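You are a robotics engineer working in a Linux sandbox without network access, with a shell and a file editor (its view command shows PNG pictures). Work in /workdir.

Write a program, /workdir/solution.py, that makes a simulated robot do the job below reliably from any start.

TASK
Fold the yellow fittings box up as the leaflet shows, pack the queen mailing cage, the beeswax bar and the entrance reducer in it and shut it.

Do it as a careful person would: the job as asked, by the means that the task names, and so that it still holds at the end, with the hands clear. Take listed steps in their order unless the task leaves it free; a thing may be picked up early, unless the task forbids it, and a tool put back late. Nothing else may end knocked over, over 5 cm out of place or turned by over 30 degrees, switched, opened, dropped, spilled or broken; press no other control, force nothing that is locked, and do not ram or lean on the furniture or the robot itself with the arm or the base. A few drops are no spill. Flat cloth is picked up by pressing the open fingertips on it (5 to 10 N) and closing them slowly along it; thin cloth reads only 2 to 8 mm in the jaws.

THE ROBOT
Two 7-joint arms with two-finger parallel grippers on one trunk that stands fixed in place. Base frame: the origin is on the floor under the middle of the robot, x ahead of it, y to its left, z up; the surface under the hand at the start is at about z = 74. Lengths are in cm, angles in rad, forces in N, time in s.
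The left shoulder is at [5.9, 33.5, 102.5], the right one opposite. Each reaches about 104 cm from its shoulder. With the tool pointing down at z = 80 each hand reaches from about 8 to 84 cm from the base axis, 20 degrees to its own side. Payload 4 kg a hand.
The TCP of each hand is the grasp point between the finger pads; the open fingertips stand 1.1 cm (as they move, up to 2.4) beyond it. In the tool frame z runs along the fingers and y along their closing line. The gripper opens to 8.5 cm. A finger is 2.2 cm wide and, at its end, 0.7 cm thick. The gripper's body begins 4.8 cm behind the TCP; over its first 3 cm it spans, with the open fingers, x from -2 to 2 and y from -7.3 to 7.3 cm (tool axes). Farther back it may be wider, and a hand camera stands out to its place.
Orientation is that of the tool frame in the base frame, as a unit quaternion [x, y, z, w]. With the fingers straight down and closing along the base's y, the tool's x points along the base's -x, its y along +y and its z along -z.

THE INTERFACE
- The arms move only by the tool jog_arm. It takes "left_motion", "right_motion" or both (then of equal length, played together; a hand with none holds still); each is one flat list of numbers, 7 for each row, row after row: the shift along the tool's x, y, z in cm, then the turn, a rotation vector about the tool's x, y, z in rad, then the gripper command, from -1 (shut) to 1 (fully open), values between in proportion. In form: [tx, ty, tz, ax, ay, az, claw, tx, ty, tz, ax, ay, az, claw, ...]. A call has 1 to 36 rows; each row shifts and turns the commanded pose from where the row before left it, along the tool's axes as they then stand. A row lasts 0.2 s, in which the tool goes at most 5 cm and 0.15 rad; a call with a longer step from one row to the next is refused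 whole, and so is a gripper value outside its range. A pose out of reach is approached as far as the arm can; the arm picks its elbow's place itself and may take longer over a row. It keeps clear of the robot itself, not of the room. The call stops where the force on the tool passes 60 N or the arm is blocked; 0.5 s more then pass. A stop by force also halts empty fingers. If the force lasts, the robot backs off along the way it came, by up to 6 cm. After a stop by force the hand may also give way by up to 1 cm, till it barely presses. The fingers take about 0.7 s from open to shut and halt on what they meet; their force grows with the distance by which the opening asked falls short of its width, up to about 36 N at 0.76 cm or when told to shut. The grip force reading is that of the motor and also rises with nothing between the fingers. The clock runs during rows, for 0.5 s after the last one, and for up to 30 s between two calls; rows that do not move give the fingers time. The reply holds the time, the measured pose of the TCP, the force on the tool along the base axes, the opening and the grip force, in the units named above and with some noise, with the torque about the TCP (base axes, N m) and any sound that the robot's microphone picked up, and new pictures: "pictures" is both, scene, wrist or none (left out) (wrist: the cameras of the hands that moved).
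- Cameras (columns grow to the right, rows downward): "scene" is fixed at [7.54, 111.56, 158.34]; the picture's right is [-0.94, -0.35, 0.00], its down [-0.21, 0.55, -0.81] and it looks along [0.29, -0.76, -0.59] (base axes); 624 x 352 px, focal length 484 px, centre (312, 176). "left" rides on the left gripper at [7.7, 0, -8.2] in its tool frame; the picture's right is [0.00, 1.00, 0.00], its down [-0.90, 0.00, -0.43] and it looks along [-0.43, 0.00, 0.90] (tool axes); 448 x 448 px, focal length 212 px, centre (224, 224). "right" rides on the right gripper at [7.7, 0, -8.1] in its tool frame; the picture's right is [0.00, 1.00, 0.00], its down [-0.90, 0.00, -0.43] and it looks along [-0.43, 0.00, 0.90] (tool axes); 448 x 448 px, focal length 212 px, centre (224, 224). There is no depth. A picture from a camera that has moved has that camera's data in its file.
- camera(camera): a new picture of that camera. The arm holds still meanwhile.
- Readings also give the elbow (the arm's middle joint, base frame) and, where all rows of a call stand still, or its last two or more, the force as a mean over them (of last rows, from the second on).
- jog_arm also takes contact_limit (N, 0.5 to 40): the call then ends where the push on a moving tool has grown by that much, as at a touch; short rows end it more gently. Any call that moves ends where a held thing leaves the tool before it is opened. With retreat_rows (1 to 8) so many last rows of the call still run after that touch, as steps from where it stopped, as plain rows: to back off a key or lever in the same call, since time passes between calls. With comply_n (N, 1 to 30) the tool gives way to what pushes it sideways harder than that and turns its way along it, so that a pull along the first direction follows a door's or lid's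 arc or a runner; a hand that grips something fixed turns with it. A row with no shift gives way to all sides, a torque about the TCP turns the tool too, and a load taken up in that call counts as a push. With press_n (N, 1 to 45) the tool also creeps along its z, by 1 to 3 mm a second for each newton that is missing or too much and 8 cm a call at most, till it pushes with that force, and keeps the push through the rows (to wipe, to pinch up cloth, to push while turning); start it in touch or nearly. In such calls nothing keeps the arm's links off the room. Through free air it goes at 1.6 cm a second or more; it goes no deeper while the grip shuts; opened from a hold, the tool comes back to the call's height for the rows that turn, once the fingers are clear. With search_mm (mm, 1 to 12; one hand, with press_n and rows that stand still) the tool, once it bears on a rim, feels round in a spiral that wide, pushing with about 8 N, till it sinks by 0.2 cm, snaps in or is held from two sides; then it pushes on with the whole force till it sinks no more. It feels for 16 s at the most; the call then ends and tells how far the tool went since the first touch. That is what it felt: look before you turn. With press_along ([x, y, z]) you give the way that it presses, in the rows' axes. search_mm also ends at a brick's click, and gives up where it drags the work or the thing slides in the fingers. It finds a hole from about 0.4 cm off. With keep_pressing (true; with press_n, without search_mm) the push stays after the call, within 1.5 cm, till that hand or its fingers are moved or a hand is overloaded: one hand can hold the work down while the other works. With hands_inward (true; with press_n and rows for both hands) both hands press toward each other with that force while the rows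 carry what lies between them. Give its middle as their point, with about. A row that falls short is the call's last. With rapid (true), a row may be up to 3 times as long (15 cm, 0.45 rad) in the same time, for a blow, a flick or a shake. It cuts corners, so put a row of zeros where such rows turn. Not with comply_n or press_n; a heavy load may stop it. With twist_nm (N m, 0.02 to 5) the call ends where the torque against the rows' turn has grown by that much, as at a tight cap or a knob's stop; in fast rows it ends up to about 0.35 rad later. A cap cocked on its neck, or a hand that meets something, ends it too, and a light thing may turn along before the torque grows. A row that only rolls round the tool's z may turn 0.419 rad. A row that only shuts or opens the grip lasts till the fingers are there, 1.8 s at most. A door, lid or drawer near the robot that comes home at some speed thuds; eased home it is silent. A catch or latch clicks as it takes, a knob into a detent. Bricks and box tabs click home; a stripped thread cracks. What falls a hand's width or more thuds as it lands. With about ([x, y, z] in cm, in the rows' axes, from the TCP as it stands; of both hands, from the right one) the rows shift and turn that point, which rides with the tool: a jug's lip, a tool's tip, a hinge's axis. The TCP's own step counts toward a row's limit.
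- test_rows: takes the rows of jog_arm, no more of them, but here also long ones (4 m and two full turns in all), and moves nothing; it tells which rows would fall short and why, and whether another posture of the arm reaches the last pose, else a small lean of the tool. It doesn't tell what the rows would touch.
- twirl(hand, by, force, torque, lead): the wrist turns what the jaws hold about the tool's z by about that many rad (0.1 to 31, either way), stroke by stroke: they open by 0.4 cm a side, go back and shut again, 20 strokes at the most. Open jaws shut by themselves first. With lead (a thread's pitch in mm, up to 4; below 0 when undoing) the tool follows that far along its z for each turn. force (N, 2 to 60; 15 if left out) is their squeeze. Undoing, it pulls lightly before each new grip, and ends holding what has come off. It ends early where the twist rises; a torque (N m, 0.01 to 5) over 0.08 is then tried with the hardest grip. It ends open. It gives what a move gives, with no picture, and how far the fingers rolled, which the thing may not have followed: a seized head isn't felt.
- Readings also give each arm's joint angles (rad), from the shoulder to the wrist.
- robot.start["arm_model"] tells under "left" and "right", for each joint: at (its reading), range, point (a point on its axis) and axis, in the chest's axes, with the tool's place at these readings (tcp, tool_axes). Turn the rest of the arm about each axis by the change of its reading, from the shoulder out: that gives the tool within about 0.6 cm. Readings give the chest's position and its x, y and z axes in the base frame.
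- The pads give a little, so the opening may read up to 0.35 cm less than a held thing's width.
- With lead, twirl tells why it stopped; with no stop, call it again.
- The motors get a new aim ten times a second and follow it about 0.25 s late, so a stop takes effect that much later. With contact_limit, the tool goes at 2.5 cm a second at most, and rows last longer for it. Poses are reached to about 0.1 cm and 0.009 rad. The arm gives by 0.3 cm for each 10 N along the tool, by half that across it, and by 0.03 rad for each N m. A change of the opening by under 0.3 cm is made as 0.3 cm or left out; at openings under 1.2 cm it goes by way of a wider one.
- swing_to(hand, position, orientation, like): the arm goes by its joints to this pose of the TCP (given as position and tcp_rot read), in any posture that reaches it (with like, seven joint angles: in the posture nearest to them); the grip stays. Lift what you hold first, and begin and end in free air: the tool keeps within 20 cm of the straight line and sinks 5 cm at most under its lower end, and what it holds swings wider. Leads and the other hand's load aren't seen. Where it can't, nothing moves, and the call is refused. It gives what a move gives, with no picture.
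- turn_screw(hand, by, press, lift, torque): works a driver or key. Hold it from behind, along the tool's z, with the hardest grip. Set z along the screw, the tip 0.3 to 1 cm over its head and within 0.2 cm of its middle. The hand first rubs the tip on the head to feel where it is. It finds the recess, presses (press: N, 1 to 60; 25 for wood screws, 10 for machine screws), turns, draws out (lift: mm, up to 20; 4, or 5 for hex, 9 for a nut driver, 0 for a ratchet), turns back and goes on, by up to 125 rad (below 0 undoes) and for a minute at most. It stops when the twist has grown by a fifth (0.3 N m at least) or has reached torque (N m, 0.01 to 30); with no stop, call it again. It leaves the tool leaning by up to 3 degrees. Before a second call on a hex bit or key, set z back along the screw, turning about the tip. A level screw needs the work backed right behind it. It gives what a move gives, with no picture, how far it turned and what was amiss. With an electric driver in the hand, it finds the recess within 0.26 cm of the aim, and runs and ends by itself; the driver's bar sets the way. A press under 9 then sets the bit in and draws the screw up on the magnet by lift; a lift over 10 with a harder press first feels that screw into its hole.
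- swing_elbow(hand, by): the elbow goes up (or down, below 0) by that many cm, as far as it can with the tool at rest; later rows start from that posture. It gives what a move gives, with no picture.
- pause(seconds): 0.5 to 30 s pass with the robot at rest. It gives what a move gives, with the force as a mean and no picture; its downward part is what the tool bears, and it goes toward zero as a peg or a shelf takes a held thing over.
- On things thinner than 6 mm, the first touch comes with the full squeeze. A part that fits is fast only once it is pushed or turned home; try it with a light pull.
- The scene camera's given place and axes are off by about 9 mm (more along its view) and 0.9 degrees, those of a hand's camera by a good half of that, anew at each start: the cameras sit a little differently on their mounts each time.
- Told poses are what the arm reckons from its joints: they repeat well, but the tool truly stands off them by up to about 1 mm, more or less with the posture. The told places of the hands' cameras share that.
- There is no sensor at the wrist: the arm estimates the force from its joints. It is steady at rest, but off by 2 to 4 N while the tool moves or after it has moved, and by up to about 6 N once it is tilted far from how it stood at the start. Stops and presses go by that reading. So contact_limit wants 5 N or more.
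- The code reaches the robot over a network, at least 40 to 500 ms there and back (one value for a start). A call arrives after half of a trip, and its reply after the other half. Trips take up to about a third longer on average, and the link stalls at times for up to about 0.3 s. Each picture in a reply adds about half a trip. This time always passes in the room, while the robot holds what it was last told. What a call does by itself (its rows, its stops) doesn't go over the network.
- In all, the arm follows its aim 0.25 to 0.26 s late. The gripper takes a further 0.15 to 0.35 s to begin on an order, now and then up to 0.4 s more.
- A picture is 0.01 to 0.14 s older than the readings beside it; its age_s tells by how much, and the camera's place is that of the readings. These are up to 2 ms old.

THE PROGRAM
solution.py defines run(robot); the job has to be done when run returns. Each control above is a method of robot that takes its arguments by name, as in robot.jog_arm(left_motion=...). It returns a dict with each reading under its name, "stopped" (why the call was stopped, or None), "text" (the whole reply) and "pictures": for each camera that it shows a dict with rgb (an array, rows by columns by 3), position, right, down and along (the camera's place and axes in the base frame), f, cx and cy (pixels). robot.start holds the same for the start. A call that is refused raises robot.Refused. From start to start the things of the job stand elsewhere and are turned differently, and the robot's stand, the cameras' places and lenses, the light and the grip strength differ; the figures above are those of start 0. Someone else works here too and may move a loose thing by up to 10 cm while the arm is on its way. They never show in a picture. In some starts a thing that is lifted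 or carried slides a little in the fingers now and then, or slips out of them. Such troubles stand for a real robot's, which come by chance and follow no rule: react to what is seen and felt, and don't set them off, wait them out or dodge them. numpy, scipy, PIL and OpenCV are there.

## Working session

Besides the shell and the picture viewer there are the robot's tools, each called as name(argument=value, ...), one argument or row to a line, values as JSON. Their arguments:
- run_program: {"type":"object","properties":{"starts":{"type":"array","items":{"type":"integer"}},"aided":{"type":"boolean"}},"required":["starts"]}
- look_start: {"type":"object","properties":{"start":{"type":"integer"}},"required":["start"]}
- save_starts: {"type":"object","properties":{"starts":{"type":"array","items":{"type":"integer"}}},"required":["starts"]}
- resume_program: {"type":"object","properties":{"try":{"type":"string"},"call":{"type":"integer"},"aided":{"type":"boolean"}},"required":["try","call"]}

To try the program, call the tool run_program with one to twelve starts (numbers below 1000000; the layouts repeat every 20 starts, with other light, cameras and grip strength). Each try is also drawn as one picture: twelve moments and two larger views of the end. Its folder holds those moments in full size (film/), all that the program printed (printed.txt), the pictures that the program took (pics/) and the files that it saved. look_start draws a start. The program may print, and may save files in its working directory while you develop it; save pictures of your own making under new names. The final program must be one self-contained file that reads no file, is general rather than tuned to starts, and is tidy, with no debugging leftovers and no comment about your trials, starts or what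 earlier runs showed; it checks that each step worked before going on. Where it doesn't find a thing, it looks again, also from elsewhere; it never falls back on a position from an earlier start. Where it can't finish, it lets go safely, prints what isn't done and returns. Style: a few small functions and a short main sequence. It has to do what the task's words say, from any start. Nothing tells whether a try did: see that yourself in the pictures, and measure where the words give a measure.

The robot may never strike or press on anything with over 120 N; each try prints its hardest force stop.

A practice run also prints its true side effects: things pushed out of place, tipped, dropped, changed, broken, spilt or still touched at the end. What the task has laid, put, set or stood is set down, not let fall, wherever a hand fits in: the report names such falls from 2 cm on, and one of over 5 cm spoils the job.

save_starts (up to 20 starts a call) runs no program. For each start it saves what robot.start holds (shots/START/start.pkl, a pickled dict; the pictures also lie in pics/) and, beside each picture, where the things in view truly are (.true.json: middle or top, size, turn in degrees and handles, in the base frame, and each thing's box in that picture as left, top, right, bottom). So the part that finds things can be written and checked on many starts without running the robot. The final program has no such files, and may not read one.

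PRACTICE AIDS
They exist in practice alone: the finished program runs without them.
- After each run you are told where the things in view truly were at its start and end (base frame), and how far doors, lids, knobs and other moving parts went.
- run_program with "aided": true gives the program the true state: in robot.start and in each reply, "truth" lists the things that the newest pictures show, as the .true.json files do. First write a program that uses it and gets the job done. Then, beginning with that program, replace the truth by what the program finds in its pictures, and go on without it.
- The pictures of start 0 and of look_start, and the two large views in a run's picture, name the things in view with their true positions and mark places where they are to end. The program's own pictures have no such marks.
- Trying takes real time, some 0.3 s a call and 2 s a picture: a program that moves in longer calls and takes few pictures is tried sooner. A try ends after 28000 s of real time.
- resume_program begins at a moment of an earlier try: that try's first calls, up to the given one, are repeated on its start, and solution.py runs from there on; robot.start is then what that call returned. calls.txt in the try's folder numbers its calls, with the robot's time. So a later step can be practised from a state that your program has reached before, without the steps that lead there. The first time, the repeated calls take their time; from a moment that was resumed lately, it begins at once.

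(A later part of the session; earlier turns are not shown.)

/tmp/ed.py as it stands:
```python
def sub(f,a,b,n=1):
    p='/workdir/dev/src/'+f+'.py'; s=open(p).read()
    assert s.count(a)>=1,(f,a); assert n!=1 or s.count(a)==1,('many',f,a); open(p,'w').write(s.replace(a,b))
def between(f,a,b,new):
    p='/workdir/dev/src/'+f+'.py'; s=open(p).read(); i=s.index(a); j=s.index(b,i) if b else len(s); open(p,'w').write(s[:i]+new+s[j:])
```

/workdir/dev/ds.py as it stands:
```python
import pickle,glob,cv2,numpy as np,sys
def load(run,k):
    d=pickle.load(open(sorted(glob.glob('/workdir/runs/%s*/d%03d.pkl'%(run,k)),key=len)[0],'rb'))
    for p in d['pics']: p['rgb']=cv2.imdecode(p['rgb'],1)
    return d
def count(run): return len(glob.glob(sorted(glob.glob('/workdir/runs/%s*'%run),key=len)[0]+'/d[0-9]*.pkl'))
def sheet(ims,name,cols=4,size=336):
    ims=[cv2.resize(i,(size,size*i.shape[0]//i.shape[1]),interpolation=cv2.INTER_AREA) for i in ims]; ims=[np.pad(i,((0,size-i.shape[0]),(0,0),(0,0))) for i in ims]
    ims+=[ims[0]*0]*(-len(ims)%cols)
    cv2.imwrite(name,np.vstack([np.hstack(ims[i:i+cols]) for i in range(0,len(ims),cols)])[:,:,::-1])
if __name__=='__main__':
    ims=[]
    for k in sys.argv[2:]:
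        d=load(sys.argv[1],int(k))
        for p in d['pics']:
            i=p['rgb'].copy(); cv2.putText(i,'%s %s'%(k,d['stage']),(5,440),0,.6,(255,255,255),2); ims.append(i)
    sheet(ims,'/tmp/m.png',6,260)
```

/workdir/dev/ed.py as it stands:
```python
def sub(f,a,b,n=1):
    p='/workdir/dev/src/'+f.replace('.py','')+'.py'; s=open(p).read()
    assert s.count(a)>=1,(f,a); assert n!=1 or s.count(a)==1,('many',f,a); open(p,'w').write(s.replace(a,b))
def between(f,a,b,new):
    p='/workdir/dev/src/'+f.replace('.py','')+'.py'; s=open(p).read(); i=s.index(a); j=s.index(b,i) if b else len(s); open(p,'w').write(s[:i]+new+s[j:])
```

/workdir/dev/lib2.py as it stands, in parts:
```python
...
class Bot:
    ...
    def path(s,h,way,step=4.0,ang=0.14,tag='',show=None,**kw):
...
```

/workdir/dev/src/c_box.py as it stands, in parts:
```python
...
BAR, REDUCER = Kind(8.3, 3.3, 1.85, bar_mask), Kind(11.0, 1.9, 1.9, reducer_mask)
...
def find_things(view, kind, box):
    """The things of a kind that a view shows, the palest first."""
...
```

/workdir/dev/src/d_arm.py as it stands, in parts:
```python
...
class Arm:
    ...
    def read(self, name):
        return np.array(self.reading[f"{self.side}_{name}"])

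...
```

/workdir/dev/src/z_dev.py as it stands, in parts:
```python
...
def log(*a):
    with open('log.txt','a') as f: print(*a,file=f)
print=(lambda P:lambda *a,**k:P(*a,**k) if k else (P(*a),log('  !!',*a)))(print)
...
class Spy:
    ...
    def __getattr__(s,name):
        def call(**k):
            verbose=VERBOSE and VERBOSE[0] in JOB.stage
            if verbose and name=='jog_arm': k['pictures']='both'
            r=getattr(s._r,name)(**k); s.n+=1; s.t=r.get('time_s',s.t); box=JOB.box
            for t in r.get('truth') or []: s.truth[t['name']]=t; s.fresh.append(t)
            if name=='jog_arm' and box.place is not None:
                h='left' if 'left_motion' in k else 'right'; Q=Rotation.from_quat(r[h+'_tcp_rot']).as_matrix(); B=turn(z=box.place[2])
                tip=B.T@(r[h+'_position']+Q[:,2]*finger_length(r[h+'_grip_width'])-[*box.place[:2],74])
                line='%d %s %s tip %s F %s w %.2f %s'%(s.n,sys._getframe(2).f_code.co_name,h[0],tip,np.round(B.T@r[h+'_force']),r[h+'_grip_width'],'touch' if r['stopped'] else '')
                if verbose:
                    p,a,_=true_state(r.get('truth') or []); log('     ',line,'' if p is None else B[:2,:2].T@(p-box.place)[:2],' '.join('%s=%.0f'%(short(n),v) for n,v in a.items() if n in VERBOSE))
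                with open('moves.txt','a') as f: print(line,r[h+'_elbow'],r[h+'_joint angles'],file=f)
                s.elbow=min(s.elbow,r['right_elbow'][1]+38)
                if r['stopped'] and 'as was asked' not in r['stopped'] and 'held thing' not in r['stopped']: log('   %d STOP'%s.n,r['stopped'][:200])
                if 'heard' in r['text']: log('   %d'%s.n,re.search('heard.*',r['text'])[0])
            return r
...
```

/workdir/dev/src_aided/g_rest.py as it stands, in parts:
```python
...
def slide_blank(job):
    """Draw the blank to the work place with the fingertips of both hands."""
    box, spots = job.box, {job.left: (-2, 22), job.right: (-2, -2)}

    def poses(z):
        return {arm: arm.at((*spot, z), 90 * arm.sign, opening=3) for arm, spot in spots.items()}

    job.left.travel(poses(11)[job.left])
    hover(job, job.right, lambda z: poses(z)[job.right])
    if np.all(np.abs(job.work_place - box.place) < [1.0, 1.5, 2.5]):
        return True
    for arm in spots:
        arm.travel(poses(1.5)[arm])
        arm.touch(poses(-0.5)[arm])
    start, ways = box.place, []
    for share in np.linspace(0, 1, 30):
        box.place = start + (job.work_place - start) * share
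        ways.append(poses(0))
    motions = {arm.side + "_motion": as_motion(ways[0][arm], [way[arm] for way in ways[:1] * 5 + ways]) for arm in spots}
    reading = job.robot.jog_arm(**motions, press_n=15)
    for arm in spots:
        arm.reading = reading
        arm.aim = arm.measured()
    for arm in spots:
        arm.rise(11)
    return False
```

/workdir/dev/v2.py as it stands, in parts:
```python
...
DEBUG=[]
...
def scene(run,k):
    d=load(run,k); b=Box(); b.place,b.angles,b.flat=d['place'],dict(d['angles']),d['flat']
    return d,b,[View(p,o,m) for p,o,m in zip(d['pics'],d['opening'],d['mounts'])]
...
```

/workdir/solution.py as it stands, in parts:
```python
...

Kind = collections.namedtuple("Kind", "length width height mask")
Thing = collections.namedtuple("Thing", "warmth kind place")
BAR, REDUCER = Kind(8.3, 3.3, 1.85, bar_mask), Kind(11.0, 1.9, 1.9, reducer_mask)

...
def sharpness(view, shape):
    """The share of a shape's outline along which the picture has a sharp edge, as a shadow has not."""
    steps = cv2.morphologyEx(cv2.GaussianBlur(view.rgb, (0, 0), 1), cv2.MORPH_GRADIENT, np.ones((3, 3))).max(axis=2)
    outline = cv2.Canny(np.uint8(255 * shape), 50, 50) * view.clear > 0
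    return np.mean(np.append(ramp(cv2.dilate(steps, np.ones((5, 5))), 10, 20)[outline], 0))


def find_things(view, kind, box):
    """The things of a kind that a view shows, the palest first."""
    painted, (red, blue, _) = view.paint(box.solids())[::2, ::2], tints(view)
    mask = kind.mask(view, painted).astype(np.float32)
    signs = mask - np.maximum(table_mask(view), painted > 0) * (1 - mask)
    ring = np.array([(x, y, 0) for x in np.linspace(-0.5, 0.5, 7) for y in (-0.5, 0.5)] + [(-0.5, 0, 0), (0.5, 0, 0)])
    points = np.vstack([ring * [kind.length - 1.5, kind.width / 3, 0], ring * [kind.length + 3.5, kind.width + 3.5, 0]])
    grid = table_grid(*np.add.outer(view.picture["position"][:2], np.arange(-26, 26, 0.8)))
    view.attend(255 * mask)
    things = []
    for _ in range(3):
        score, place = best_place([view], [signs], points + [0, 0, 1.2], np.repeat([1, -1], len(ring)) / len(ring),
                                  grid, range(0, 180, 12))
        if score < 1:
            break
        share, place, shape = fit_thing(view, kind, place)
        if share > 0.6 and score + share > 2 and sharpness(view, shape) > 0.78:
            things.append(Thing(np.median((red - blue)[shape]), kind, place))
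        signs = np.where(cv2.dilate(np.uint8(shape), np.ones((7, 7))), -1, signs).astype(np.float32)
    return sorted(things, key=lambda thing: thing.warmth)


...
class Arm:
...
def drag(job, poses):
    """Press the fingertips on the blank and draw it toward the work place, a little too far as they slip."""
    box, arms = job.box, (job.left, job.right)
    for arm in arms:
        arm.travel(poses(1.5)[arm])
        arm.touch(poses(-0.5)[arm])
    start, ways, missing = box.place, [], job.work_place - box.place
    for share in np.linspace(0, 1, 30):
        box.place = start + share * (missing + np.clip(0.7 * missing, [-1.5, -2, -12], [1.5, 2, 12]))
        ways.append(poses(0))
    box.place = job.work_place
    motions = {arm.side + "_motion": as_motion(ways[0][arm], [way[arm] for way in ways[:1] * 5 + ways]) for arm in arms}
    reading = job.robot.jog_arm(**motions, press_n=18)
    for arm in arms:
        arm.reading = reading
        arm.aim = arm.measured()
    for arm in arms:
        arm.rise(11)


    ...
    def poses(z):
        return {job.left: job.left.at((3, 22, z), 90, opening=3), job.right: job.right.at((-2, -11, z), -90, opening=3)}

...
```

```bash
cd /workdir; cat > /tmp/f.py <<'EOF'
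exec(open('dev/v2.py').read())
import os
runs=[os.path.basename(r) for r in sorted(glob.glob('runs/05[1-6]_*'))]
for run in runs[int(sys.argv[1])::2]:
    for k in range(1,count(run)+1):
        d,b,V=scene(run,k)
        if d['kind']!='find' or 'entrance reducer' not in d['known']: continue
        DEBUG.clear(); find_things(V[0],REDUCER,b); c=d['known']['entrance reducer']['centre']
        for sc,sh,p,sp in DEBUG: print(run,k,'%.1f %.2f %.2f %.2f'%(np.hypot(*(p[:2]-c[:2])),sc,sh,sp),'%.0f %.0f'%tuple(p[:2]))
EOF
export OMP_NUM_THREADS=1; (python3 /tmp/f.py 0 > /tmp/o0 & python3 /tmp/f.py 1 > /tmp/o1; wait); cat /tmp/o0 /tmp/o1 > /tmp/o; wc -l /tmp/o; echo FALSE; awk '$3>=1.5' /tmp/o | sort -k4 -n -r | head -30; echo TRUE by sharp; awk '$3<1.5 && $5>0.6 && $4+$5>2 {print int($6*10)/10}' /tmp/o | sort -n | uniq -c
```

```text
213 /tmp/o
FALSE
056_start14 11 5.2 1.01 0.47 0.56 56 -12
056_start15 56 24.9 1.00 0.00 0.67 49 -17
054_start9 69 11.2 1.00 0.00 0.78 66 -9
054_start9 6 11.2 1.00 0.00 0.77 66 -9
051_start2 13 13.5 1.00 -0.00 0.69 55 -12
TRUE by sharp
      1 0.4
      3 0.5
     16 0.6
     20 0.7
     28 0.8
    105 0.9
     22 1
```

```bash
cd /workdir; cat > /tmp/e.py <<'EOF'
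exec(open('/workdir/dev/ed.py').read())
sub('g_rest',"start + share * (missing + np.clip(0.7 * missing, [-1.5, -2, -12], [1.5, 2, 12]))","start + share * missing")
sub('g_rest',"""    start, ways, missing = box.place, [], job.work_place - box.place
    for share in np.linspace(0, 1, 30):
        box.place = start + share * missing
        ways.append(poses(0))
""","""    start, ways = box.place, []
    for share in np.linspace(0, 1.15, 30):
        box.place = start + share * (job.work_place - start)
        ways.append(poses(0))
""")
sub('g_rest',"press_n=18","press_n=15")
sub('c_box','"Kind", "length width height mask")','"Kind", "length width height mask sharpness")')
sub('c_box',"Kind(8.3, 3.3, 1.85, bar_mask), Kind(11.0, 1.9, 1.9, reducer_mask)","Kind(8.3, 3.3, 1.85, bar_mask, 0.78), Kind(11.0, 1.9, 1.9, reducer_mask, 0.5)")
sub('c_box',"sharpness(view, shape) > 0.78","sharpness(view, shape) > kind.sharpness")
EOF
python3 /tmp/e.py; dev/mk3 final; cp solution.py dev/final_v1.py; awk 'length>120 {print FILENAME":"FNR": "length}' dev/src/[a-h]*.py; python3 -m pyflakes solution.py 2>&1 | head; wc solution.py
```

```text
dev/src/c_box.py:135: 121
dev/src/f_steps.py:305: 125
dev/src/g_rest.py:14: 122
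dev/src/g_rest.py:17: 121
python3.13: No module named pyflakes
 1200  6970 55721 solution.py
```

run_program(
  starts=[100,101,102,103,104,105],
)

```text
start 100: the program ran to its end; ended at 1353 s after 537 calls; force stops 0; side effects: none; picture: runs/057_start100/film.png
truly, at the start (base frame, cm): yellow fittings box middle [41.7, 14.9, 74.1], turned 17.0 degrees; queen mailing cage middle [33.3, -14.4, 75.0], turned -122.0 degrees; yellow fittings box inside top [41.7, 15.0, 74.3], turned 17.0 degrees; beeswax bar middle [42.2, -12.7, 74.9], turned -73.0 degrees; entrance reducer middle [70.0, -4.1, 74.9], turned -130.0 degrees; yellow fittings box right back ear middle [49.4, 27.6, 74.1], turned to 0.0 degrees (shut 90.0, open 0.0); yellow fittings box right side middle [52.3, 18.1, 74.1], turned to 0.0 degrees (shut 90.0, open 0.0); yellow fittings box back wall middle [38.8, 24.5, 74.1], turned to -0.0 degrees (shut 90.0, open 0.0); yellow fittings box right lid wing middle [45.6, 36.8, 74.1], turned to 0.0 degrees (shut 90.0, open 0.0); yellow fittings box right front ear middle [55.3, 8.2, 74.1], turned to -0.0 degrees (shut 90.0, open 0.0); yellow fittings box lid middle [36.1, 33.7, 74.1], turned to 0.0 degrees (shut 90.0, open 0.0); yellow fittings box front wall middle [44.6, 5.2, 74.1], turned to -0.0 degrees (shut 90.0, open 0.0); yellow fittings box inner wall middle [46.2, 0.0, 74.1], turned to 0.0 degrees (shut 90.0, open 0.0); yellow fittings box wall top middle [45.4, 2.6, 74.1], turned to -0.0 degrees (shut 90.0, open 0.0); yellow fittings box left back ear middle [28.3, 21.3, 74.1], turned to 0.0 degrees (shut 90.0, open 0.0); yellow fittings box left side middle [31.1, 11.7, 74.1], turned to 0.0 degrees (shut 90.0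, open 0.0)
truly, at the end (base frame, cm): yellow fittings box inside top [44.2, 20.3, 74.3], turned 0.0 degrees; yellow fittings box wall top middle [44.2, 12.7, 79.0], turned to 85.6 degrees (shut 90.0, open 0.0); yellow fittings box front wall middle [44.2, 12.4, 76.6], turned to 89.4 degrees (shut 90.0, open 0.0); yellow fittings box inner wall middle [44.2, 13.1, 76.6], turned to 93.5 degrees (shut 90.0, open 0.0); yellow fittings box lid flap middle [44.2, 13.6, 76.5], turned to 85.2 degrees (shut 90.0, open 0.0); yellow fittings box lid middle [44.2, 20.8, 78.7], turned to 94.4 degrees (shut 90.0, open 0.0); yellow fittings box back wall middle [44.2, 27.9, 76.6], turned to 87.5 degrees (shut 90.0, open 0.0); yellow fittings box right lid wing middle [52.5, 20.6, 76.9], turned to 88.1 degrees (shut 90.0, open 0.0); yellow fittings box right side middle [52.9, 20.1, 76.6], turned to 89.5 degrees (shut 90.0, open 0.0); yellow fittings box left lid wing middle [35.9, 20.5, 76.9], turned to 88.1 degrees (shut 90.0, open 0.0); yellow fittings box left side middle [35.5, 20.1, 76.6], turned to 89.5 degrees (shut 90.0, open 0.0); fittings box leaflet middle [80.8, 27.6, 87.3], turned -94.0 degrees
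truly, parts that move: yellow fittings box right back ear turns from 90 (shut) to 0 (open) degrees: 0 at the start, -73.4 to 90.1 on the way, 89.4 at the end; yellow fittings box right side turns from 90 (shut) to 0 (open) degrees: 0 at the start, 0 to 159.6 on the way, 89.5 at the end; yellow fittings box back wall turns from 90 (shut) to 0 (open) degrees: -0 at the start, -1.7 to 90.5 on the way, 87.5 at the end; yellow fittings box right lid wing turns from 90 (shut) to 0 (open) degrees: 0 at the start, 0 to 110.3 on the way, 88.1 at the end; yellow fittings box right front ear turns from 90 (shut) to 0 (open) degrees: -0 at the start, -73.4 to 103.7 on the way, 89.6 at the end; yellow fittings box lid turns from 90 (shut) to 0 (open) degrees: 0 at the start, -0.7 to 94.4 on the way, 94.4 at the end; yellow fittings box front wall turns from 90 (shut) to 0 (open) degrees: -0 at the start, -0.1 to 92.1 on the way, 89.4 at the end; yellow fittings box inner wall turns from 90 (shut) to 0 (open) degrees: 0 at the start, 0 to 120.9 on the way, 93.5 at the end
The box is folded, packed and shut.

start 101: the program ran to its end; ended at 1207 s after 565 calls; force stops 1, the hardest at 60 N; side effects: none; picture: runs/057_start101/film.png
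truly, at the start (base frame, cm): yellow fittings box middle [37.9, 11.3, 74.1], turned 6.0 degrees; queen mailing cage middle [59.7, -7.0, 75.0], turned 42.0 degrees; yellow fittings box inside top [37.9, 11.5, 74.3], turned 6.0 degrees; beeswax bar middle [41.8, -13.8, 74.9], turned 21.0 degrees; entrance reducer middle [31.3, -18.1, 74.9], turned 115.0 degrees; yellow fittings box right back ear middle [47.8, 22.5, 74.1], turned to 0.0 degrees (shut 90.0, open 0.0); yellow fittings box right side middle [48.9, 12.5, 74.1], turned to 0.0 degrees (shut 90.0, open 0.0); yellow fittings box right lid wing middle [45.7, 32.2, 74.1], turned to 0.0 degrees (shut 90.0, open 0.0); yellow fittings box back wall middle [36.8, 21.3, 74.1], turned to -0.0 degrees (shut 90.0, open 0.0); fittings box leaflet middle [73.9, 23.1, 87.3], turned -101.0 degrees; yellow fittings box right front ear middle [50.0, 2.4, 74.1], turned to -0.0 degrees (shut 90.0, open 0.0); yellow fittings box lid middle [35.8, 30.8, 74.1], turned to 0.0 degrees (shut 90.0, open 0.0); yellow fittings box inner wall middle [39.6, -4.1, 74.1], turned to 0.0 degrees (shut 90.0, open 0.0); yellow fittings box front wall middle [39.0, 1.3, 74.1], turned to -0.0 degrees (shut 90.0, open 0.0); yellow fittings box wall top middle [39.3, -1.4, 74.1], turned to -0.0 degrees (shut 90.0, open 0.0); yellow fittings box left back ear middle [25.8, 20.1, 74.1], turned to 0.0 degrees (shut 90.0, open 0.0)
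truly, at the end (base frame, cm): yellow fittings box inside top [44.3, 20.0, 74.3], turned -1.0 degrees; yellow fittings box wall top middle [44.2, 12.5, 79.0], turned to 83.8 degrees (shut 90.0, open 0.0); yellow fittings box front wall middle [44.2, 12.1, 76.6], turned to 89.4 degrees (shut 90.0, open 0.0); yellow fittings box inner wall middle [44.2, 12.8, 76.7], turned to 95.3 degrees (shut 90.0, open 0.0); yellow fittings box lid flap middle [44.2, 13.3, 76.6], turned to 85.6 degrees (shut 90.0, open 0.0); yellow fittings box back wall middle [44.3, 27.6, 76.6], turned to 87.4 degrees (shut 90.0, open 0.0); yellow fittings box lid middle [44.3, 20.5, 78.8], turned to 94.1 degrees (shut 90.0, open 0.0); yellow fittings box right side middle [52.9, 19.7, 76.6], turned to 89.5 degrees (shut 90.0, open 0.0); yellow fittings box left lid wing middle [36.0, 20.4, 76.9], turned to 88.2 degrees (shut 90.0, open 0.0); yellow fittings box left side middle [35.6, 19.9, 76.6], turned to 89.5 degrees (shut 90.0, open 0.0); fittings box leaflet middle [73.9, 23.1, 87.3], turned -101.0 degrees; follower board middle [49.0, 78.5, 81.7], turned -90.0 degrees; slotted separator middle [44.0, 78.5, 78.7], turned -90.0 degrees; board rack middle [46.5, 78.5, 76.1], turned -90.0 degrees; wedge middle [31.7, 79.0, 79.1], turned -90.0 degrees
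truly, parts that move: yellow fittings box right back ear turns from 90 (shut) to 0 (open) degrees: 0 at the start, -74 to 90 on the way, 89.4 at the end; yellow fittings box right side turns from 90 (shut) to 0 (open) degrees: 0 at the start, 0 to 159.9 on the way, 89.5 at the end; yellow fittings box right lid wing turns from 90 (shut) to 0 (open) degrees: 0 at the start, 0 to 109.8 on the way, 88.2 at the end; yellow fittings box back wall turns from 90 (shut) to 0 (open) degrees: -0 at the start, -1.8 to 90.5 on the way, 87.4 at the end; yellow fittings box right front ear turns from 90 (shut) to 0 (open) degrees: -0 at the start, -74 to 104.6 on the way, 89.6 at the end; yellow fittings box lid turns from 90 (shut) to 0 (open) degrees: 0 at the start, -0.4 to 94.1 on the way, 94.1 at the end; yellow fittings box inner wall turns from 90 (shut) to 0 (open) degrees: 0 at the start, -0.4 to 121.1 on the way, 95.3 at the end; yellow fittings box front wall turns from 90 (shut) to 0 (open) degrees: -0 at the start, -0.1 to 92.3 on the way, 89.4 at the end
fold_side: stopped in row 7 (left hand): the force on the tool passed its limit at 60 N (the readings are from after the stop); the commanded pose is now the measured one
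The box is folded, packed and shut.

start 102: the program ran to its end; ended at 1120 s after 578 calls; force stops 0; side effects: none; picture: runs/057_start102/film.png
truly, at the start (base frame, cm): yellow fittings box middle [47.1, 25.6, 74.1], turned -9.0 degrees; queen mailing cage middle [42.2, -8.5, 75.0], turned 167.0 degrees; yellow fittings box inside top [47.1, 25.7, 74.3], turned -9.0 degrees; beeswax bar middle [42.8, 0.0, 74.9], turned 92.0 degrees; entrance reducer middle [63.9, -2.1, 74.9], turned -123.0 degrees; yellow fittings box back wall middle [48.7, 35.5, 74.1], turned to -0.0 degrees (shut 90.0, open 0.0); yellow fittings box right side middle [58.0, 23.8, 74.1], turned to 0.0 degrees (shut 90.0, open 0.0); yellow fittings box front wall middle [45.5, 15.6, 74.1], turned to -0.0 degrees (shut 90.0, open 0.0); yellow fittings box left side middle [36.2, 27.4, 74.1], turned to 0.0 degrees (shut 90.0, open 0.0); yellow fittings box wall top middle [45.0, 12.9, 74.1], turned to -0.0 degrees (shut 90.0, open 0.0); yellow fittings box right back ear middle [59.6, 33.7, 74.1], turned to 0.0 degrees (shut 90.0, open 0.0); yellow fittings box right front ear middle [56.3, 13.7, 74.1], turned to -0.0 degrees (shut 90.0, open 0.0); yellow fittings box left back ear middle [37.8, 37.2, 74.1], turned to 0.0 degrees (shut 90.0, open 0.0); yellow fittings box inner wall middle [44.6, 10.3, 74.1], turned to 0.0 degrees (shut 90.0, open 0.0); yellow fittings box left front ear middle [34.5, 17.2, 74.1], turned to -0.0 degrees (shut 90.0, open 0.0); yellow fittings box lid middle [50.2, 44.9, 74.1], turned to 0.0 degrees (shut 90.0, open 0.0)
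truly, at the end (base frame, cm): yellow fittings box inside top [44.0, 20.1, 74.3], turned 0.0 degrees; yellow fittings box wall top middle [43.9, 12.6, 79.0], turned to 83.1 degrees (shut 90.0, open 0.0); yellow fittings box front wall middle [43.9, 12.3, 76.6], turned to 89.4 degrees (shut 90.0, open 0.0); yellow fittings box inner wall middle [43.9, 13.0, 76.7], turned to 96.0 degrees (shut 90.0, open 0.0); yellow fittings box lid flap middle [43.9, 13.4, 76.8], turned to 86.4 degrees (shut 90.0, open 0.0); yellow fittings box lid middle [44.0, 20.7, 78.9], turned to 93.2 degrees (shut 90.0, open 0.0); yellow fittings box back wall middle [44.1, 27.7, 76.6], turned to 87.4 degrees (shut 90.0, open 0.0); yellow fittings box right lid wing middle [52.2, 20.3, 77.0], turned to 88.5 degrees (shut 90.0, open 0.0); yellow fittings box right side middle [52.7, 19.9, 76.6], turned to 89.3 degrees (shut 90.0, open 0.0); yellow fittings box left lid wing middle [35.8, 20.5, 77.0], turned to 88.7 degrees (shut 90.0, open 0.0); yellow fittings box left side middle [35.3, 20.0, 76.6], turned to 89.3 degrees (shut 90.0, open 0.0); fittings box leaflet middle [79.9, 40.5, 87.3], turned -74.0 degrees
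truly, parts that move: yellow fittings box back wall turns from 90 (shut) to 0 (open) degrees: -0 at the start, -1.5 to 90.5 on the way, 87.4 at the end; yellow fittings box right side turns from 90 (shut) to 0 (open) degrees: 0 at the start, 0 to 157.8 on the way, 89.3 at the end; yellow fittings box front wall turns from 90 (shut) to 0 (open) degrees: -0 at the start, -0.1 to 92.7 on the way, 89.4 at the end; yellow fittings box left side turns from 90 (shut) to 0 (open) degrees: 0 at the start, 0 to 159.7 on the way, 89.3 at the end; yellow fittings box wall top turns from 90 (shut) to 0 (open) degrees: -0 at the start, -0 to 92.4 on the way, 83.1 at the end; yellow fittings box right back ear turns from 90 (shut) to 0 (open) degrees: 0 at the start, -66.4 to 90.1 on the way, 89.5 at the end; yellow fittings box right front ear turns from 90 (shut) to 0 (open) degrees: -0 at the start, -66.5 to 106.5 on the way, 89.6 at the end; yellow fittings box left back ear turns from 90 (shut) to 0 (open) degrees: 0 at the start, -73.4 to 89.5 on the way, 89.5 at the end
pack: stopped in row 4 (right hand): the held thing left the tool; the commanded pose is now the measured one
The box is folded, packed and shut.

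start 103: the program ran to its end; ended at 1259 s after 603 calls; force stops 0; side effects: none; picture: runs/057_start103/film.png
truly, at the start (base frame, cm): yellow fittings box middle [58.8, 3.2, 74.2], turned 1.0 degrees; queen mailing cage middle [43.7, -24.8, 75.0], turned -91.0 degrees; yellow fittings box inside top [58.8, 3.4, 74.3], turned 1.0 degrees; beeswax bar middle [51.6, -24.8, 74.9], turned 68.0 degrees; entrance reducer middle [63.5, -13.3, 75.2], turned -106.0 degrees; yellow fittings box left back ear middle [47.5, 13.1, 74.2], turned to 0.0 degrees (shut 90.0, open 0.0); yellow fittings box back wall middle [58.6, 13.3, 74.1], turned to -0.0 degrees (shut 90.0, open 0.0); yellow fittings box left side middle [47.7, 3.0, 74.2], turned to -0.0 degrees (shut 90.0, open 0.0); yellow fittings box left lid wing middle [48.4, 23.0, 74.1], turned to 0.0 degrees (shut 90.0, open 0.0); yellow fittings box lid middle [58.4, 22.8, 74.1], turned to 0.0 degrees (shut 90.0, open 0.0); yellow fittings box right back ear middle [69.6, 13.4, 74.2], turned to 0.0 degrees (shut 90.0, open 0.0); yellow fittings box right lid wing middle [68.5, 23.3, 74.1], turned to 0.0 degrees (shut 90.0, open 0.0); yellow fittings box right side middle [69.8, 3.4, 74.2], turned to 0.0 degrees (shut 90.0, open 0.0); yellow fittings box front wall middle [58.9, -6.9, 74.2], turned to -0.0 degrees (shut 90.0, open 0.0); yellow fittings box left front ear middle [47.9, -7.2, 74.2], turned to -0.0 degrees (shut 90.0, open 0.0); yellow fittings box lid flap middle [58.3, 31.9, 74.1], turned to 0.0 degrees (shut 90.0, open 0.0)
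truly, at the end (base frame, cm): yellow fittings box inside top [44.1, 15.1, 74.3], turned 0.0 degrees; yellow fittings box wall top middle [44.1, 7.6, 79.0], turned to 83.3 degrees (shut 90.0, open 0.0); yellow fittings box front wall middle [44.1, 7.3, 76.6], turned to 89.4 degrees (shut 90.0, open 0.0); yellow fittings box inner wall middle [44.1, 8.0, 76.7], turned to 95.7 degrees (shut 90.0, open 0.0); yellow fittings box lid flap middle [44.1, 8.4, 76.8], turned to 86.2 degrees (shut 90.0, open 0.0); yellow fittings box lid middle [44.1, 15.6, 78.8], turned to 93.5 degrees (shut 90.0, open 0.0); yellow fittings box back wall middle [44.0, 22.7, 76.6], turned to 87.4 degrees (shut 90.0, open 0.0); yellow fittings box right lid wing middle [52.3, 15.4, 77.0], turned to 88.5 degrees (shut 90.0, open 0.0); yellow fittings box right side middle [52.8, 15.0, 76.6], turned to 89.3 degrees (shut 90.0, open 0.0); yellow fittings box left lid wing middle [35.8, 15.3, 77.0], turned to 88.5 degrees (shut 90.0, open 0.0); yellow fittings box left side middle [35.4, 14.9, 76.6], turned to 89.3 degrees (shut 90.0, open 0.0); fittings box leaflet middle [83.1, 20.6, 87.3], turned -94.0 degrees; slotted separator middle [54.0, 73.5, 78.7], turned -90.0 degrees; follower board middle [59.0, 73.5, 81.7], turned -90.0 degrees; board rack middle [56.5, 73.5, 76.1], turned -90.0 degrees
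truly, parts that move: yellow fittings box left back ear turns from 90 (shut) to 0 (open) degrees: 0 at the start, -73.8 to 89.5 on the way, 89.5 at the end; yellow fittings box back wall turns from 90 (shut) to 0 (open) degrees: -0 at the start, -1.6 to 90.5 on the way, 87.4 at the end; yellow fittings box left side turns from 90 (shut) to 0 (open) degrees: -0 at the start, -0 to 159.6 on the way, 89.3 at the end; yellow fittings box left lid wing turns from 90 (shut) to 0 (open) degrees: 0 at the start, 0 to 108.6 on the way, 88.5 at the end; yellow fittings box lid turns from 90 (shut) to 0 (open) degrees: 0 at the start, -0.7 to 93.5 on the way, 93.5 at the end; yellow fittings box right back ear turns from 90 (shut) to 0 (open) degrees: 0 at the start, -72.3 to 90.1 on the way, 89.5 at the end; yellow fittings box right lid wing turns from 90 (shut) to 0 (open) degrees: 0 at the start, 0 to 110.7 on the way, 88.5 at the end; yellow fittings box right side turns from 90 (shut) to 0 (open) degrees: 0 at the start, 0 to 159.4 on the way, 89.3 at the end
pack: the thing is no longer where it was
The box is folded, packed and shut.

start 104: the program ran to its end; ended at 1172 s after 548 calls; force stops 0; side effects: none; picture: runs/057_start104/film.png
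truly, at the start (base frame, cm): yellow fittings box middle [47.4, 15.6, 74.1], turned -6.0 degrees; queen mailing cage middle [33.2, -6.2, 75.0], turned -26.0 degrees; yellow fittings box inside top [47.5, 15.8, 74.3], turned -6.0 degrees; beeswax bar middle [46.7, -16.1, 74.9], turned -89.0 degrees; entrance reducer middle [60.6, -15.0, 74.9], turned -58.0 degrees; yellow fittings box inner wall middle [45.9, 0.2, 74.1], turned to 0.0 degrees (shut 90.0, open 0.0); yellow fittings box wall top middle [46.2, 2.9, 74.1], turned to -0.0 degrees (shut 90.0, open 0.0); yellow fittings box right front ear middle [57.4, 4.3, 74.1], turned to -0.0 degrees (shut 90.0, open 0.0); yellow fittings box front wall middle [46.5, 5.6, 74.1], turned to -0.0 degrees (shut 90.0, open 0.0); yellow fittings box left side middle [36.4, 16.7, 74.1], turned to 0.0 degrees (shut 90.0, open 0.0); yellow fittings box left back ear middle [37.4, 26.7, 74.1], turned to 0.0 degrees (shut 90.0, open 0.0); yellow fittings box back wall middle [48.4, 25.6, 74.1], turned to -0.0 degrees (shut 90.0, open 0.0); yellow fittings box left front ear middle [35.4, 6.5, 74.1], turned to -0.0 degrees (shut 90.0, open 0.0); yellow fittings box right side middle [58.5, 14.5, 74.1], turned to 0.0 degrees (shut 90.0, open 0.0); yellow fittings box left lid wing middle [39.4, 36.4, 74.1], turned to 0.0 degrees (shut 90.0, open 0.0); yellow fittings box lid middle [49.4, 35.1, 74.1], turned to 0.0 degrees (shut 90.0, open 0.0)
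truly, at the end (base frame, cm): yellow fittings box inside top [43.8, 19.9, 74.3], turned 1.0 degrees; yellow fittings box wall top middle [43.9, 12.3, 79.0], turned to 86.1 degrees (shut 90.0, open 0.0); yellow fittings box front wall middle [43.9, 12.0, 76.6], turned to 89.4 degrees (shut 90.0, open 0.0); yellow fittings box inner wall middle [43.9, 12.7, 76.6], turned to 93.1 degrees (shut 90.0, open 0.0); yellow fittings box lid flap middle [43.9, 13.2, 76.5], turned to 85.3 degrees (shut 90.0, open 0.0); yellow fittings box lid middle [43.8, 20.4, 78.7], turned to 94.4 degrees (shut 90.0, open 0.0); yellow fittings box back wall middle [43.7, 27.4, 76.6], turned to 87.5 degrees (shut 90.0, open 0.0); yellow fittings box right lid wing middle [52.1, 20.3, 76.9], turned to 88.2 degrees (shut 90.0, open 0.0); yellow fittings box right side middle [52.5, 19.8, 76.6], turned to 89.5 degrees (shut 90.0, open 0.0); yellow fittings box left lid wing middle [35.5, 20.0, 76.9], turned to 88.4 degrees (shut 90.0, open 0.0); yellow fittings box left side middle [35.1, 19.5, 76.6], turned to 89.5 degrees (shut 90.0, open 0.0); fittings box leaflet middle [75.2, 34.6, 87.3], turned -77.0 degrees
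truly, parts that move: yellow fittings box inner wall turns from 90 (shut) to 0 (open) degrees: 0 at the start, -0.2 to 119.1 on the way, 93.1 at the end; yellow fittings box wall top turns from 90 (shut) to 0 (open) degrees: -0 at the start, -0 to 95 on the way, 86.1 at the end; yellow fittings box right front ear turns from 90 (shut) to 0 (open) degrees: -0 at the start, -73.7 to 106.7 on the way, 89.6 at the end; yellow fittings box front wall turns from 90 (shut) to 0 (open) degrees: -0 at the start, -0.1 to 92.5 on the way, 89.4 at the end; yellow fittings box left side turns from 90 (shut) to 0 (open) degrees: 0 at the start, 0 to 159.3 on the way, 89.5 at the end; yellow fittings box left back ear turns from 90 (shut) to 0 (open) degrees: 0 at the start, -72.1 to 89.5 on the way, 89.5 at the end; yellow fittings box back wall turns from 90 (shut) to 0 (open) degrees: -0 at the start, -1.4 to 90.5 on the way, 87.5 at the end; yellow fittings box left front ear turns from 90 (shut) to 0 (open) degrees: -0 at the start, -72.2 to 106.4 on the way, 89.6 at the end
The box is folded, packed and shut.

start 105: the program ran to its end; ended at 1156 s after 582 calls; force stops 0; side effects: none; picture: runs/057_start105/film.png
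truly, at the start (base frame, cm): yellow fittings box middle [41.2, 17.0, 74.1], turned -27.0 degrees; queen mailing cage middle [58.0, -14.7, 75.0], turned -135.0 degrees; yellow fittings box inside top [41.3, 17.1, 74.3], turned -27.0 degrees; beeswax bar middle [31.7, -6.6, 74.9], turned -86.0 degrees; entrance reducer middle [46.2, -20.6, 74.9], turned -101.0 degrees; fittings box leaflet middle [70.2, 17.3, 87.3], turned -103.0 degrees; yellow fittings box right back ear middle [55.6, 20.9, 74.1], turned to 0.0 degrees (shut 90.0, open 0.0); yellow fittings box right side middle [51.1, 12.0, 74.1], turned to 0.0 degrees (shut 90.0, open 0.0); yellow fittings box back wall middle [45.8, 26.0, 74.1], turned to -0.0 degrees (shut 90.0, open 0.0); yellow fittings box right lid wing middle [59.2, 30.2, 74.1], turned to 0.0 degrees (shut 90.0, open 0.0); yellow fittings box lid middle [50.1, 34.5, 74.1], turned to 0.0 degrees (shut 90.0, open 0.0); yellow fittings box right front ear middle [46.4, 2.8, 74.1], turned to -0.0 degrees (shut 90.0, open 0.0); yellow fittings box front wall middle [36.6, 8.0, 74.1], turned to -0.0 degrees (shut 90.0, open 0.0); yellow fittings box left back ear middle [35.9, 30.9, 74.1], turned to 0.0 degrees (shut 90.0, open 0.0); yellow fittings box inner wall middle [34.2, 3.1, 74.1], turned to 0.0 degrees (shut 90.0, open 0.0); yellow fittings box left side middle [31.3, 22.0, 74.1], turned to 0.0 degrees (shut 90.0, open 0.0)
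truly, at the end (base frame, cm): yellow fittings box inside top [42.1, 20.3, 74.3], turned 0.0 degrees; yellow fittings box wall top middle [42.1, 12.8, 79.0], turned to 85.4 degrees (shut 90.0, open 0.0); yellow fittings box front wall middle [42.1, 12.4, 76.6], turned to 89.4 degrees (shut 90.0, open 0.0); yellow fittings box inner wall middle [42.1, 13.2, 76.6], turned to 93.8 degrees (shut 90.0, open 0.0); yellow fittings box lid flap middle [42.1, 13.6, 76.7], turned to 85.9 degrees (shut 90.0, open 0.0); yellow fittings box lid middle [42.1, 20.8, 78.8], turned to 93.7 degrees (shut 90.0, open 0.0); yellow fittings box back wall middle [42.2, 27.9, 76.6], turned to 87.4 degrees (shut 90.0, open 0.0); yellow fittings box right lid wing middle [50.4, 20.5, 77.0], turned to 88.2 degrees (shut 90.0, open 0.0); yellow fittings box right side middle [50.8, 20.1, 76.6], turned to 89.4 degrees (shut 90.0, open 0.0); yellow fittings box left lid wing middle [33.9, 20.6, 77.0], turned to 88.1 degrees (shut 90.0, open 0.0); yellow fittings box left side middle [33.4, 20.2, 76.6], turned to 89.4 degrees (shut 90.0, open 0.0); fittings box leaflet middle [71.0, 17.1, 87.3], turned -103.0 degrees; follower board middle [49.0, 78.5, 81.7], turned -90.0 degrees; slotted separator middle [44.0, 78.5, 78.7], turned -90.0 degrees; board rack middle [46.5, 78.5, 76.1], turned -90.0 degrees
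truly, parts that move: yellow fittings box right back ear turns from 90 (shut) to 0 (open) degrees: 0 at the start, -72.6 to 90 on the way, 89.4 at the end; yellow fittings box right side turns from 90 (shut) to 0 (open) degrees: 0 at the start, 0 to 159.4 on the way, 89.4 at the end; yellow fittings box back wall turns from 90 (shut) to 0 (open) degrees: -0 at the start, -1.5 to 90.5 on the way, 87.4 at the end; yellow fittings box right lid wing turns from 90 (shut) to 0 (open) degrees: 0 at the start, 0 to 109.5 on the way, 88.2 at the end; yellow fittings box lid turns from 90 (shut) to 0 (open) degrees: 0 at the start, -0.4 to 93.7 on the way, 93.7 at the end; yellow fittings box right front ear turns from 90 (shut) to 0 (open) degrees: -0 at the start, -72.6 to 102.1 on the way, 89.6 at the end; yellow fittings box front wall turns from 90 (shut) to 0 (open) degrees: -0 at the start, -0.1 to 91.8 on the way, 89.4 at the end; yellow fittings box left back ear turns from 90 (shut) to 0 (open) degrees: 0 at the start, -75.2 to 89.4 on the way, 89.4 at the end
The box is folded, packed and shut.
```

View /workdir/runs/057_start105/film.png

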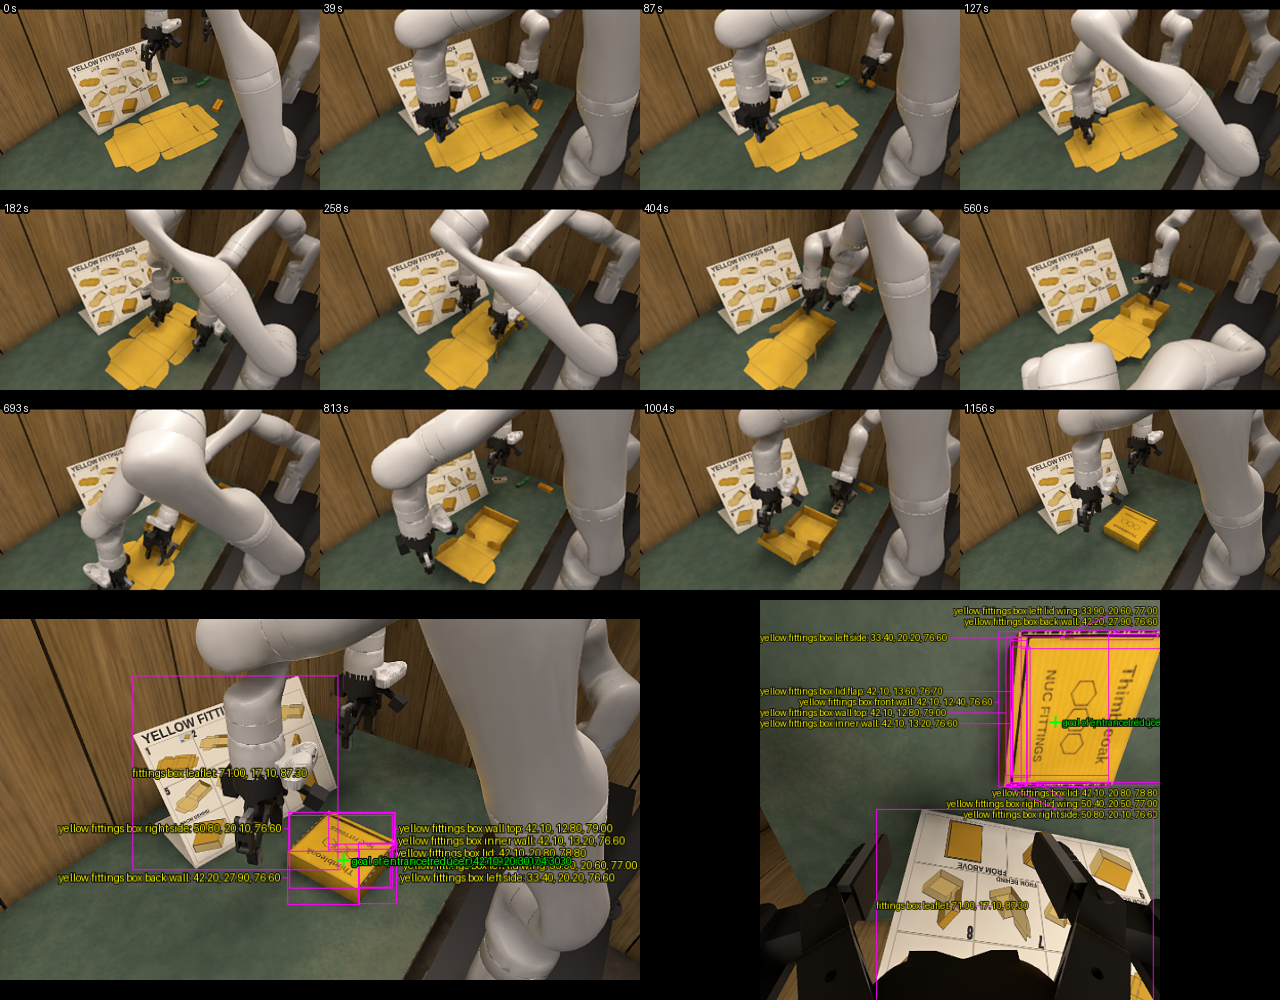

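```bash
cd /workdir; ls runs/057_start105 runs/057_start105/film; ls runs/057_start105/pics | wc -l; head -5 runs/057_start105/calls.txt | cut -c1-200; cat runs/057_start105/printed.txt; ls start0 start0/pics
```

```text
runs/057_start105:
calls.txt
film
film.png
pics
printed.txt
solution.py

runs/057_start105/film:
00_0s.png
01_39s.png
02_87s.png
03_127s.png
04_182s.png
05_258s.png
06_404s.png
07_560s.png
08_693s.png
09_813s.png
10_1004s.png
11_1156s.png
274
1 0.1 s camera
2 0.2 s camera
3 2.4 s jog_arm
4 3.6 s jog_arm
5 4.8 s jog_arm
The box is folded, packed and shut.
start0:
pics

start0/pics:
000_left.json
000_left.png
000_right.json
000_right.png
000_scene.json
000_scene.png
```

```bash
cd /workdir; cat > /tmp/a.py <<'EOF'
import cv2,glob,numpy as np
fs=sorted(glob.glob('runs/057_start105/film/*.png')); ims=[cv2.imread(f) for f in fs]; print(ims[0].shape)
g=[cv2.cvtColor(i,cv2.COLOR_BGR2GRAY).astype(np.float32) for i in ims]
t=g[0][110:150,125:175]
for f,x in zip(fs,g):
    r=cv2.matchTemplate(x[90:170,105:195],t,cv2.TM_CCOEFF_NORMED); _,m,_,l=cv2.minMaxLoc(r); print(f[-12:],round(m,2),l[0]-20,l[1]-20)
EOF
python3 /tmp/a.py
cat > /tmp/e.py <<'EOF'
exec(open('/workdir/dev/ed.py').read())
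sub('z_dev',"            for t in r.get('truth') or []: s.truth[t['name']]=t; s.fresh.append(t)","""            for t in r.get('truth') or []:
                o=s.truth.get(t['name'])
                if o and t['name'][:3] not in ('yel','que','bee','ent') and np.linalg.norm(np.subtract(o['centre'],t['centre']))>.09: log('   %d NUDGE'%s.n,t['name'],np.subtract(t['centre'],o['centre']),'since',o['n'])
                t['n']=s.n; s.truth[t['name']]=t; s.fresh.append(t)""")
EOF
python3 /tmp/e.py
```

```text
(400, 640, 3)
lm/00_0s.png 1.0 0 0
m/01_39s.png 0.93 0 0
m/02_87s.png 0.93 0 0
/03_127s.png 0.93 0 0
/04_182s.png 0.93 0 0
/05_258s.png 0.93 -1 -1
/06_404s.png 0.91 -2 -1
/07_560s.png 0.91 -2 -1
/08_693s.png 0.91 -2 -1
/09_813s.png 0.32 -20 -20
10_1004s.png 0.91 -2 -1
11_1156s.png 0.95 -2 -1
```

```bash
cd /workdir; dev/mk3 None "'far side'" "('far side','near side')" ; tail -1 solution.py; python3 - <<'EOF'
import json,glob
for k in range(20):
    T={}
    for f in glob.glob('/workdir/shots/%d/**/*.true.json'%k,recursive=True):
        j=json.load(open(f)); 
        for t in (j if isinstance(j,list) else j.get('things',[])): T[t['name']]=t
    t=T.get('fittings box leaflet'); print(k,{a:b for a,b in t.items() if a not in('name','box')} if t else None)
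EOF
```

```text
FIRST=None; LAST='far side'; VERBOSE=('far side','near side')
0 None
1 {'centre': [73.9, 23.1, 87.3], 'size': [42.0, 19.3, 26.5], 'yaw': -101.0, 'tilt': 0, 'foot_top_z': [74.0, 100.5]}
2 {'centre': [80.0, 40.5, 87.3], 'size': [42.0, 19.3, 26.5], 'yaw': -74.0, 'tilt': 0, 'foot_top_z': [74.0, 100.5]}
3 None
4 {'centre': [75.2, 34.6, 87.3], 'size': [42.0, 19.3, 26.5], 'yaw': -77.0, 'tilt': 0, 'foot_top_z': [74.0, 100.5]}
5 {'centre': [70.2, 17.3, 87.3], 'size': [42.0, 19.3, 26.5], 'yaw': -103.0, 'tilt': 0, 'foot_top_z': [74.0, 100.5]}
6 {'centre': [75.7, 13.1, 87.3], 'size': [42.0, 19.3, 26.5], 'yaw': -94.0, 'tilt': 0, 'foot_top_z': [74.0, 100.5]}
7 None
8 None
9 {'centre': [78.3, 39.7, 87.3], 'size': [42.0, 19.3, 26.5], 'yaw': -74.0, 'tilt': 0, 'foot_top_z': [74.0, 100.5]}
10 None
11 None
12 {'centre': [68.3, 35.0, 87.3], 'size': [42.0, 19.3, 26.5], 'yaw': -74.0, 'tilt': 0, 'foot_top_z': [74.0, 100.5]}
13 {'centre': [74.0, 29.5, 87.3], 'size': [42.0, 19.3, 26.5], 'yaw': -93.0, 'tilt': 0, 'foot_top_z': [74.0, 100.5]}
14 {'centre': [82.5, 25.0, 87.3], 'size': [42.0, 19.3, 26.5], 'yaw': -81.0, 'tilt': 0, 'foot_top_z': [74.0, 100.5]}
15 {'centre': [80.1, 16.1, 87.3], 'size': [42.0, 19.3, 26.5], 'yaw': -86.0, 'tilt': 0, 'foot_top_z': [74.0, 100.5]}
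16 {'centre': [67.1, 27.4, 87.3], 'size': [42.0, 19.3, 26.5], 'yaw': -88.0, 'tilt': 0, 'foot_top_z': [74.0, 100.5]}
17 None
18 {'centre': [72.8, 36.8, 87.3], 'size': [42.0, 19.3, 26.5], 'yaw': -87.0, 'tilt': 0, 'foot_top_z': [74.0, 100.5]}
19 None
```

run_program(
  starts=[105],
  aided=true,
)

```text
start 105: the program ran to its end; ended at 304 s after 181 calls; force stops 0; side effects: none; picture: runs/058_start105/film.png
truly, at the start (base frame, cm): yellow fittings box middle [41.2, 17.0, 74.1], turned -27.0 degrees; queen mailing cage middle [58.0, -14.7, 75.0], turned -135.0 degrees; yellow fittings box inside top [41.3, 17.1, 74.3], turned -27.0 degrees; beeswax bar middle [31.7, -6.6, 74.9], turned -86.0 degrees; entrance reducer middle [46.2, -20.6, 74.9], turned -101.0 degrees; fittings box leaflet middle [70.2, 17.3, 87.3], turned -103.0 degrees; yellow fittings box right back ear middle [55.6, 20.9, 74.1], turned to 0.0 degrees (shut 90.0, open 0.0); yellow fittings box right side middle [51.1, 12.0, 74.1], turned to 0.0 degrees (shut 90.0, open 0.0); yellow fittings box back wall middle [45.8, 26.0, 74.1], turned to -0.0 degrees (shut 90.0, open 0.0); yellow fittings box right lid wing middle [59.2, 30.2, 74.1], turned to 0.0 degrees (shut 90.0, open 0.0); yellow fittings box lid middle [50.1, 34.5, 74.1], turned to 0.0 degrees (shut 90.0, open 0.0); yellow fittings box right front ear middle [46.4, 2.8, 74.1], turned to -0.0 degrees (shut 90.0, open 0.0); yellow fittings box front wall middle [36.6, 8.0, 74.1], turned to -0.0 degrees (shut 90.0, open 0.0); yellow fittings box left back ear middle [35.9, 30.9, 74.1], turned to 0.0 degrees (shut 90.0, open 0.0); yellow fittings box inner wall middle [34.2, 3.1, 74.1], turned to 0.0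 degrees (shut 90.0, open 0.0); yellow fittings box left side middle [31.3, 22.0, 74.1], turned to 0.0 degrees (shut 90.0, open 0.0)
truly, at the end (base frame, cm): yellow fittings box middle [43.3, 20.3, 74.1], turned -4.0 degrees; queen mailing cage middle [58.0, -14.7, 75.0], turned -135.0 degrees; yellow fittings box inside top [43.3, 20.5, 74.3], turned -4.0 degrees; beeswax bar middle [33.9, -23.0, 74.9], turned -10.0 degrees; entrance reducer middle [46.2, -20.6, 74.9], turned -101.0 degrees; yellow fittings box right front ear middle [53.1, 9.9, 76.4], turned to -34.6 degrees (shut 90.0, open 0.0); yellow fittings box lid middle [44.7, 39.9, 74.2], turned to -0.1 degrees (shut 90.0, open 0.0); yellow fittings box inner wall middle [42.3, 4.9, 74.2], turned to -0.0 degrees (shut 90.0, open 0.0); yellow fittings box wall top middle [42.5, 7.6, 74.2], turned to 0.6 degrees (shut 90.0, open 0.0); yellow fittings box front wall middle [42.6, 10.3, 74.2], turned to 0.0 degrees (shut 90.0, open 0.0); yellow fittings box right lid wing middle [54.7, 39.5, 74.2], turned to 0.3 degrees (shut 90.0, open 0.0); yellow fittings box lid flap middle [45.3, 49.0, 74.2], turned to 0.2 degrees (shut 90.0, open 0.0); yellow fittings box right back ear middle [54.3, 29.1, 76.4], turned to -34.7 degrees (shut 90.0, open 0.0); yellow fittings box right side middle [52.1, 19.7, 76.6], turned to 86.4 degrees (shut 90.0, open 0.0); yellow fittings box back wall middle [44.0, 30.4, 74.2], turned to 0.1 degrees (shut 90.0, open 0.0); yellow fittings box left lid wing middle [34.7, 40.9, 74.2], turned to 0.3 degrees (shut 90.0, open 0.0)
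truly, parts that move: yellow fittings box right back ear turns from 90 (shut) to 0 (open) degrees: 0 at the start, -73.9 to 0.1 on the way, -34.7 at the end; yellow fittings box right side turns from 90 (shut) to 0 (open) degrees: 0 at the start, 0 to 159.8 on the way, 86.4 at the end; yellow fittings box back wall turns from 90 (shut) to 0 (open) degrees: -0 at the start, -0 to 0.1 on the way, 0.1 at the end; yellow fittings box right lid wing turns from 90 (shut) to 0 (open) degrees: 0 at the start, 0 to 0.3 on the way, 0.3 at the end; yellow fittings box lid turns from 90 (shut) to 0 (open) degrees: 0 at the start, -0.1 to 0 on the way, -0.1 at the end; yellow fittings box right front ear turns from 90 (shut) to 0 (open) degrees: -0 at the start, -74 to 0.1 on the way, -34.6 at the end; yellow fittings box front wall turns from 90 (shut) to 0 (open) degrees: -0 at the start, -0.1 to -0 on the way, 0 at the end; yellow fittings box left back ear turns from 90 (shut) to 0 (open) degrees: 0 at the start, -75.1 to 0.1 on the way, -36.1 at the end
```

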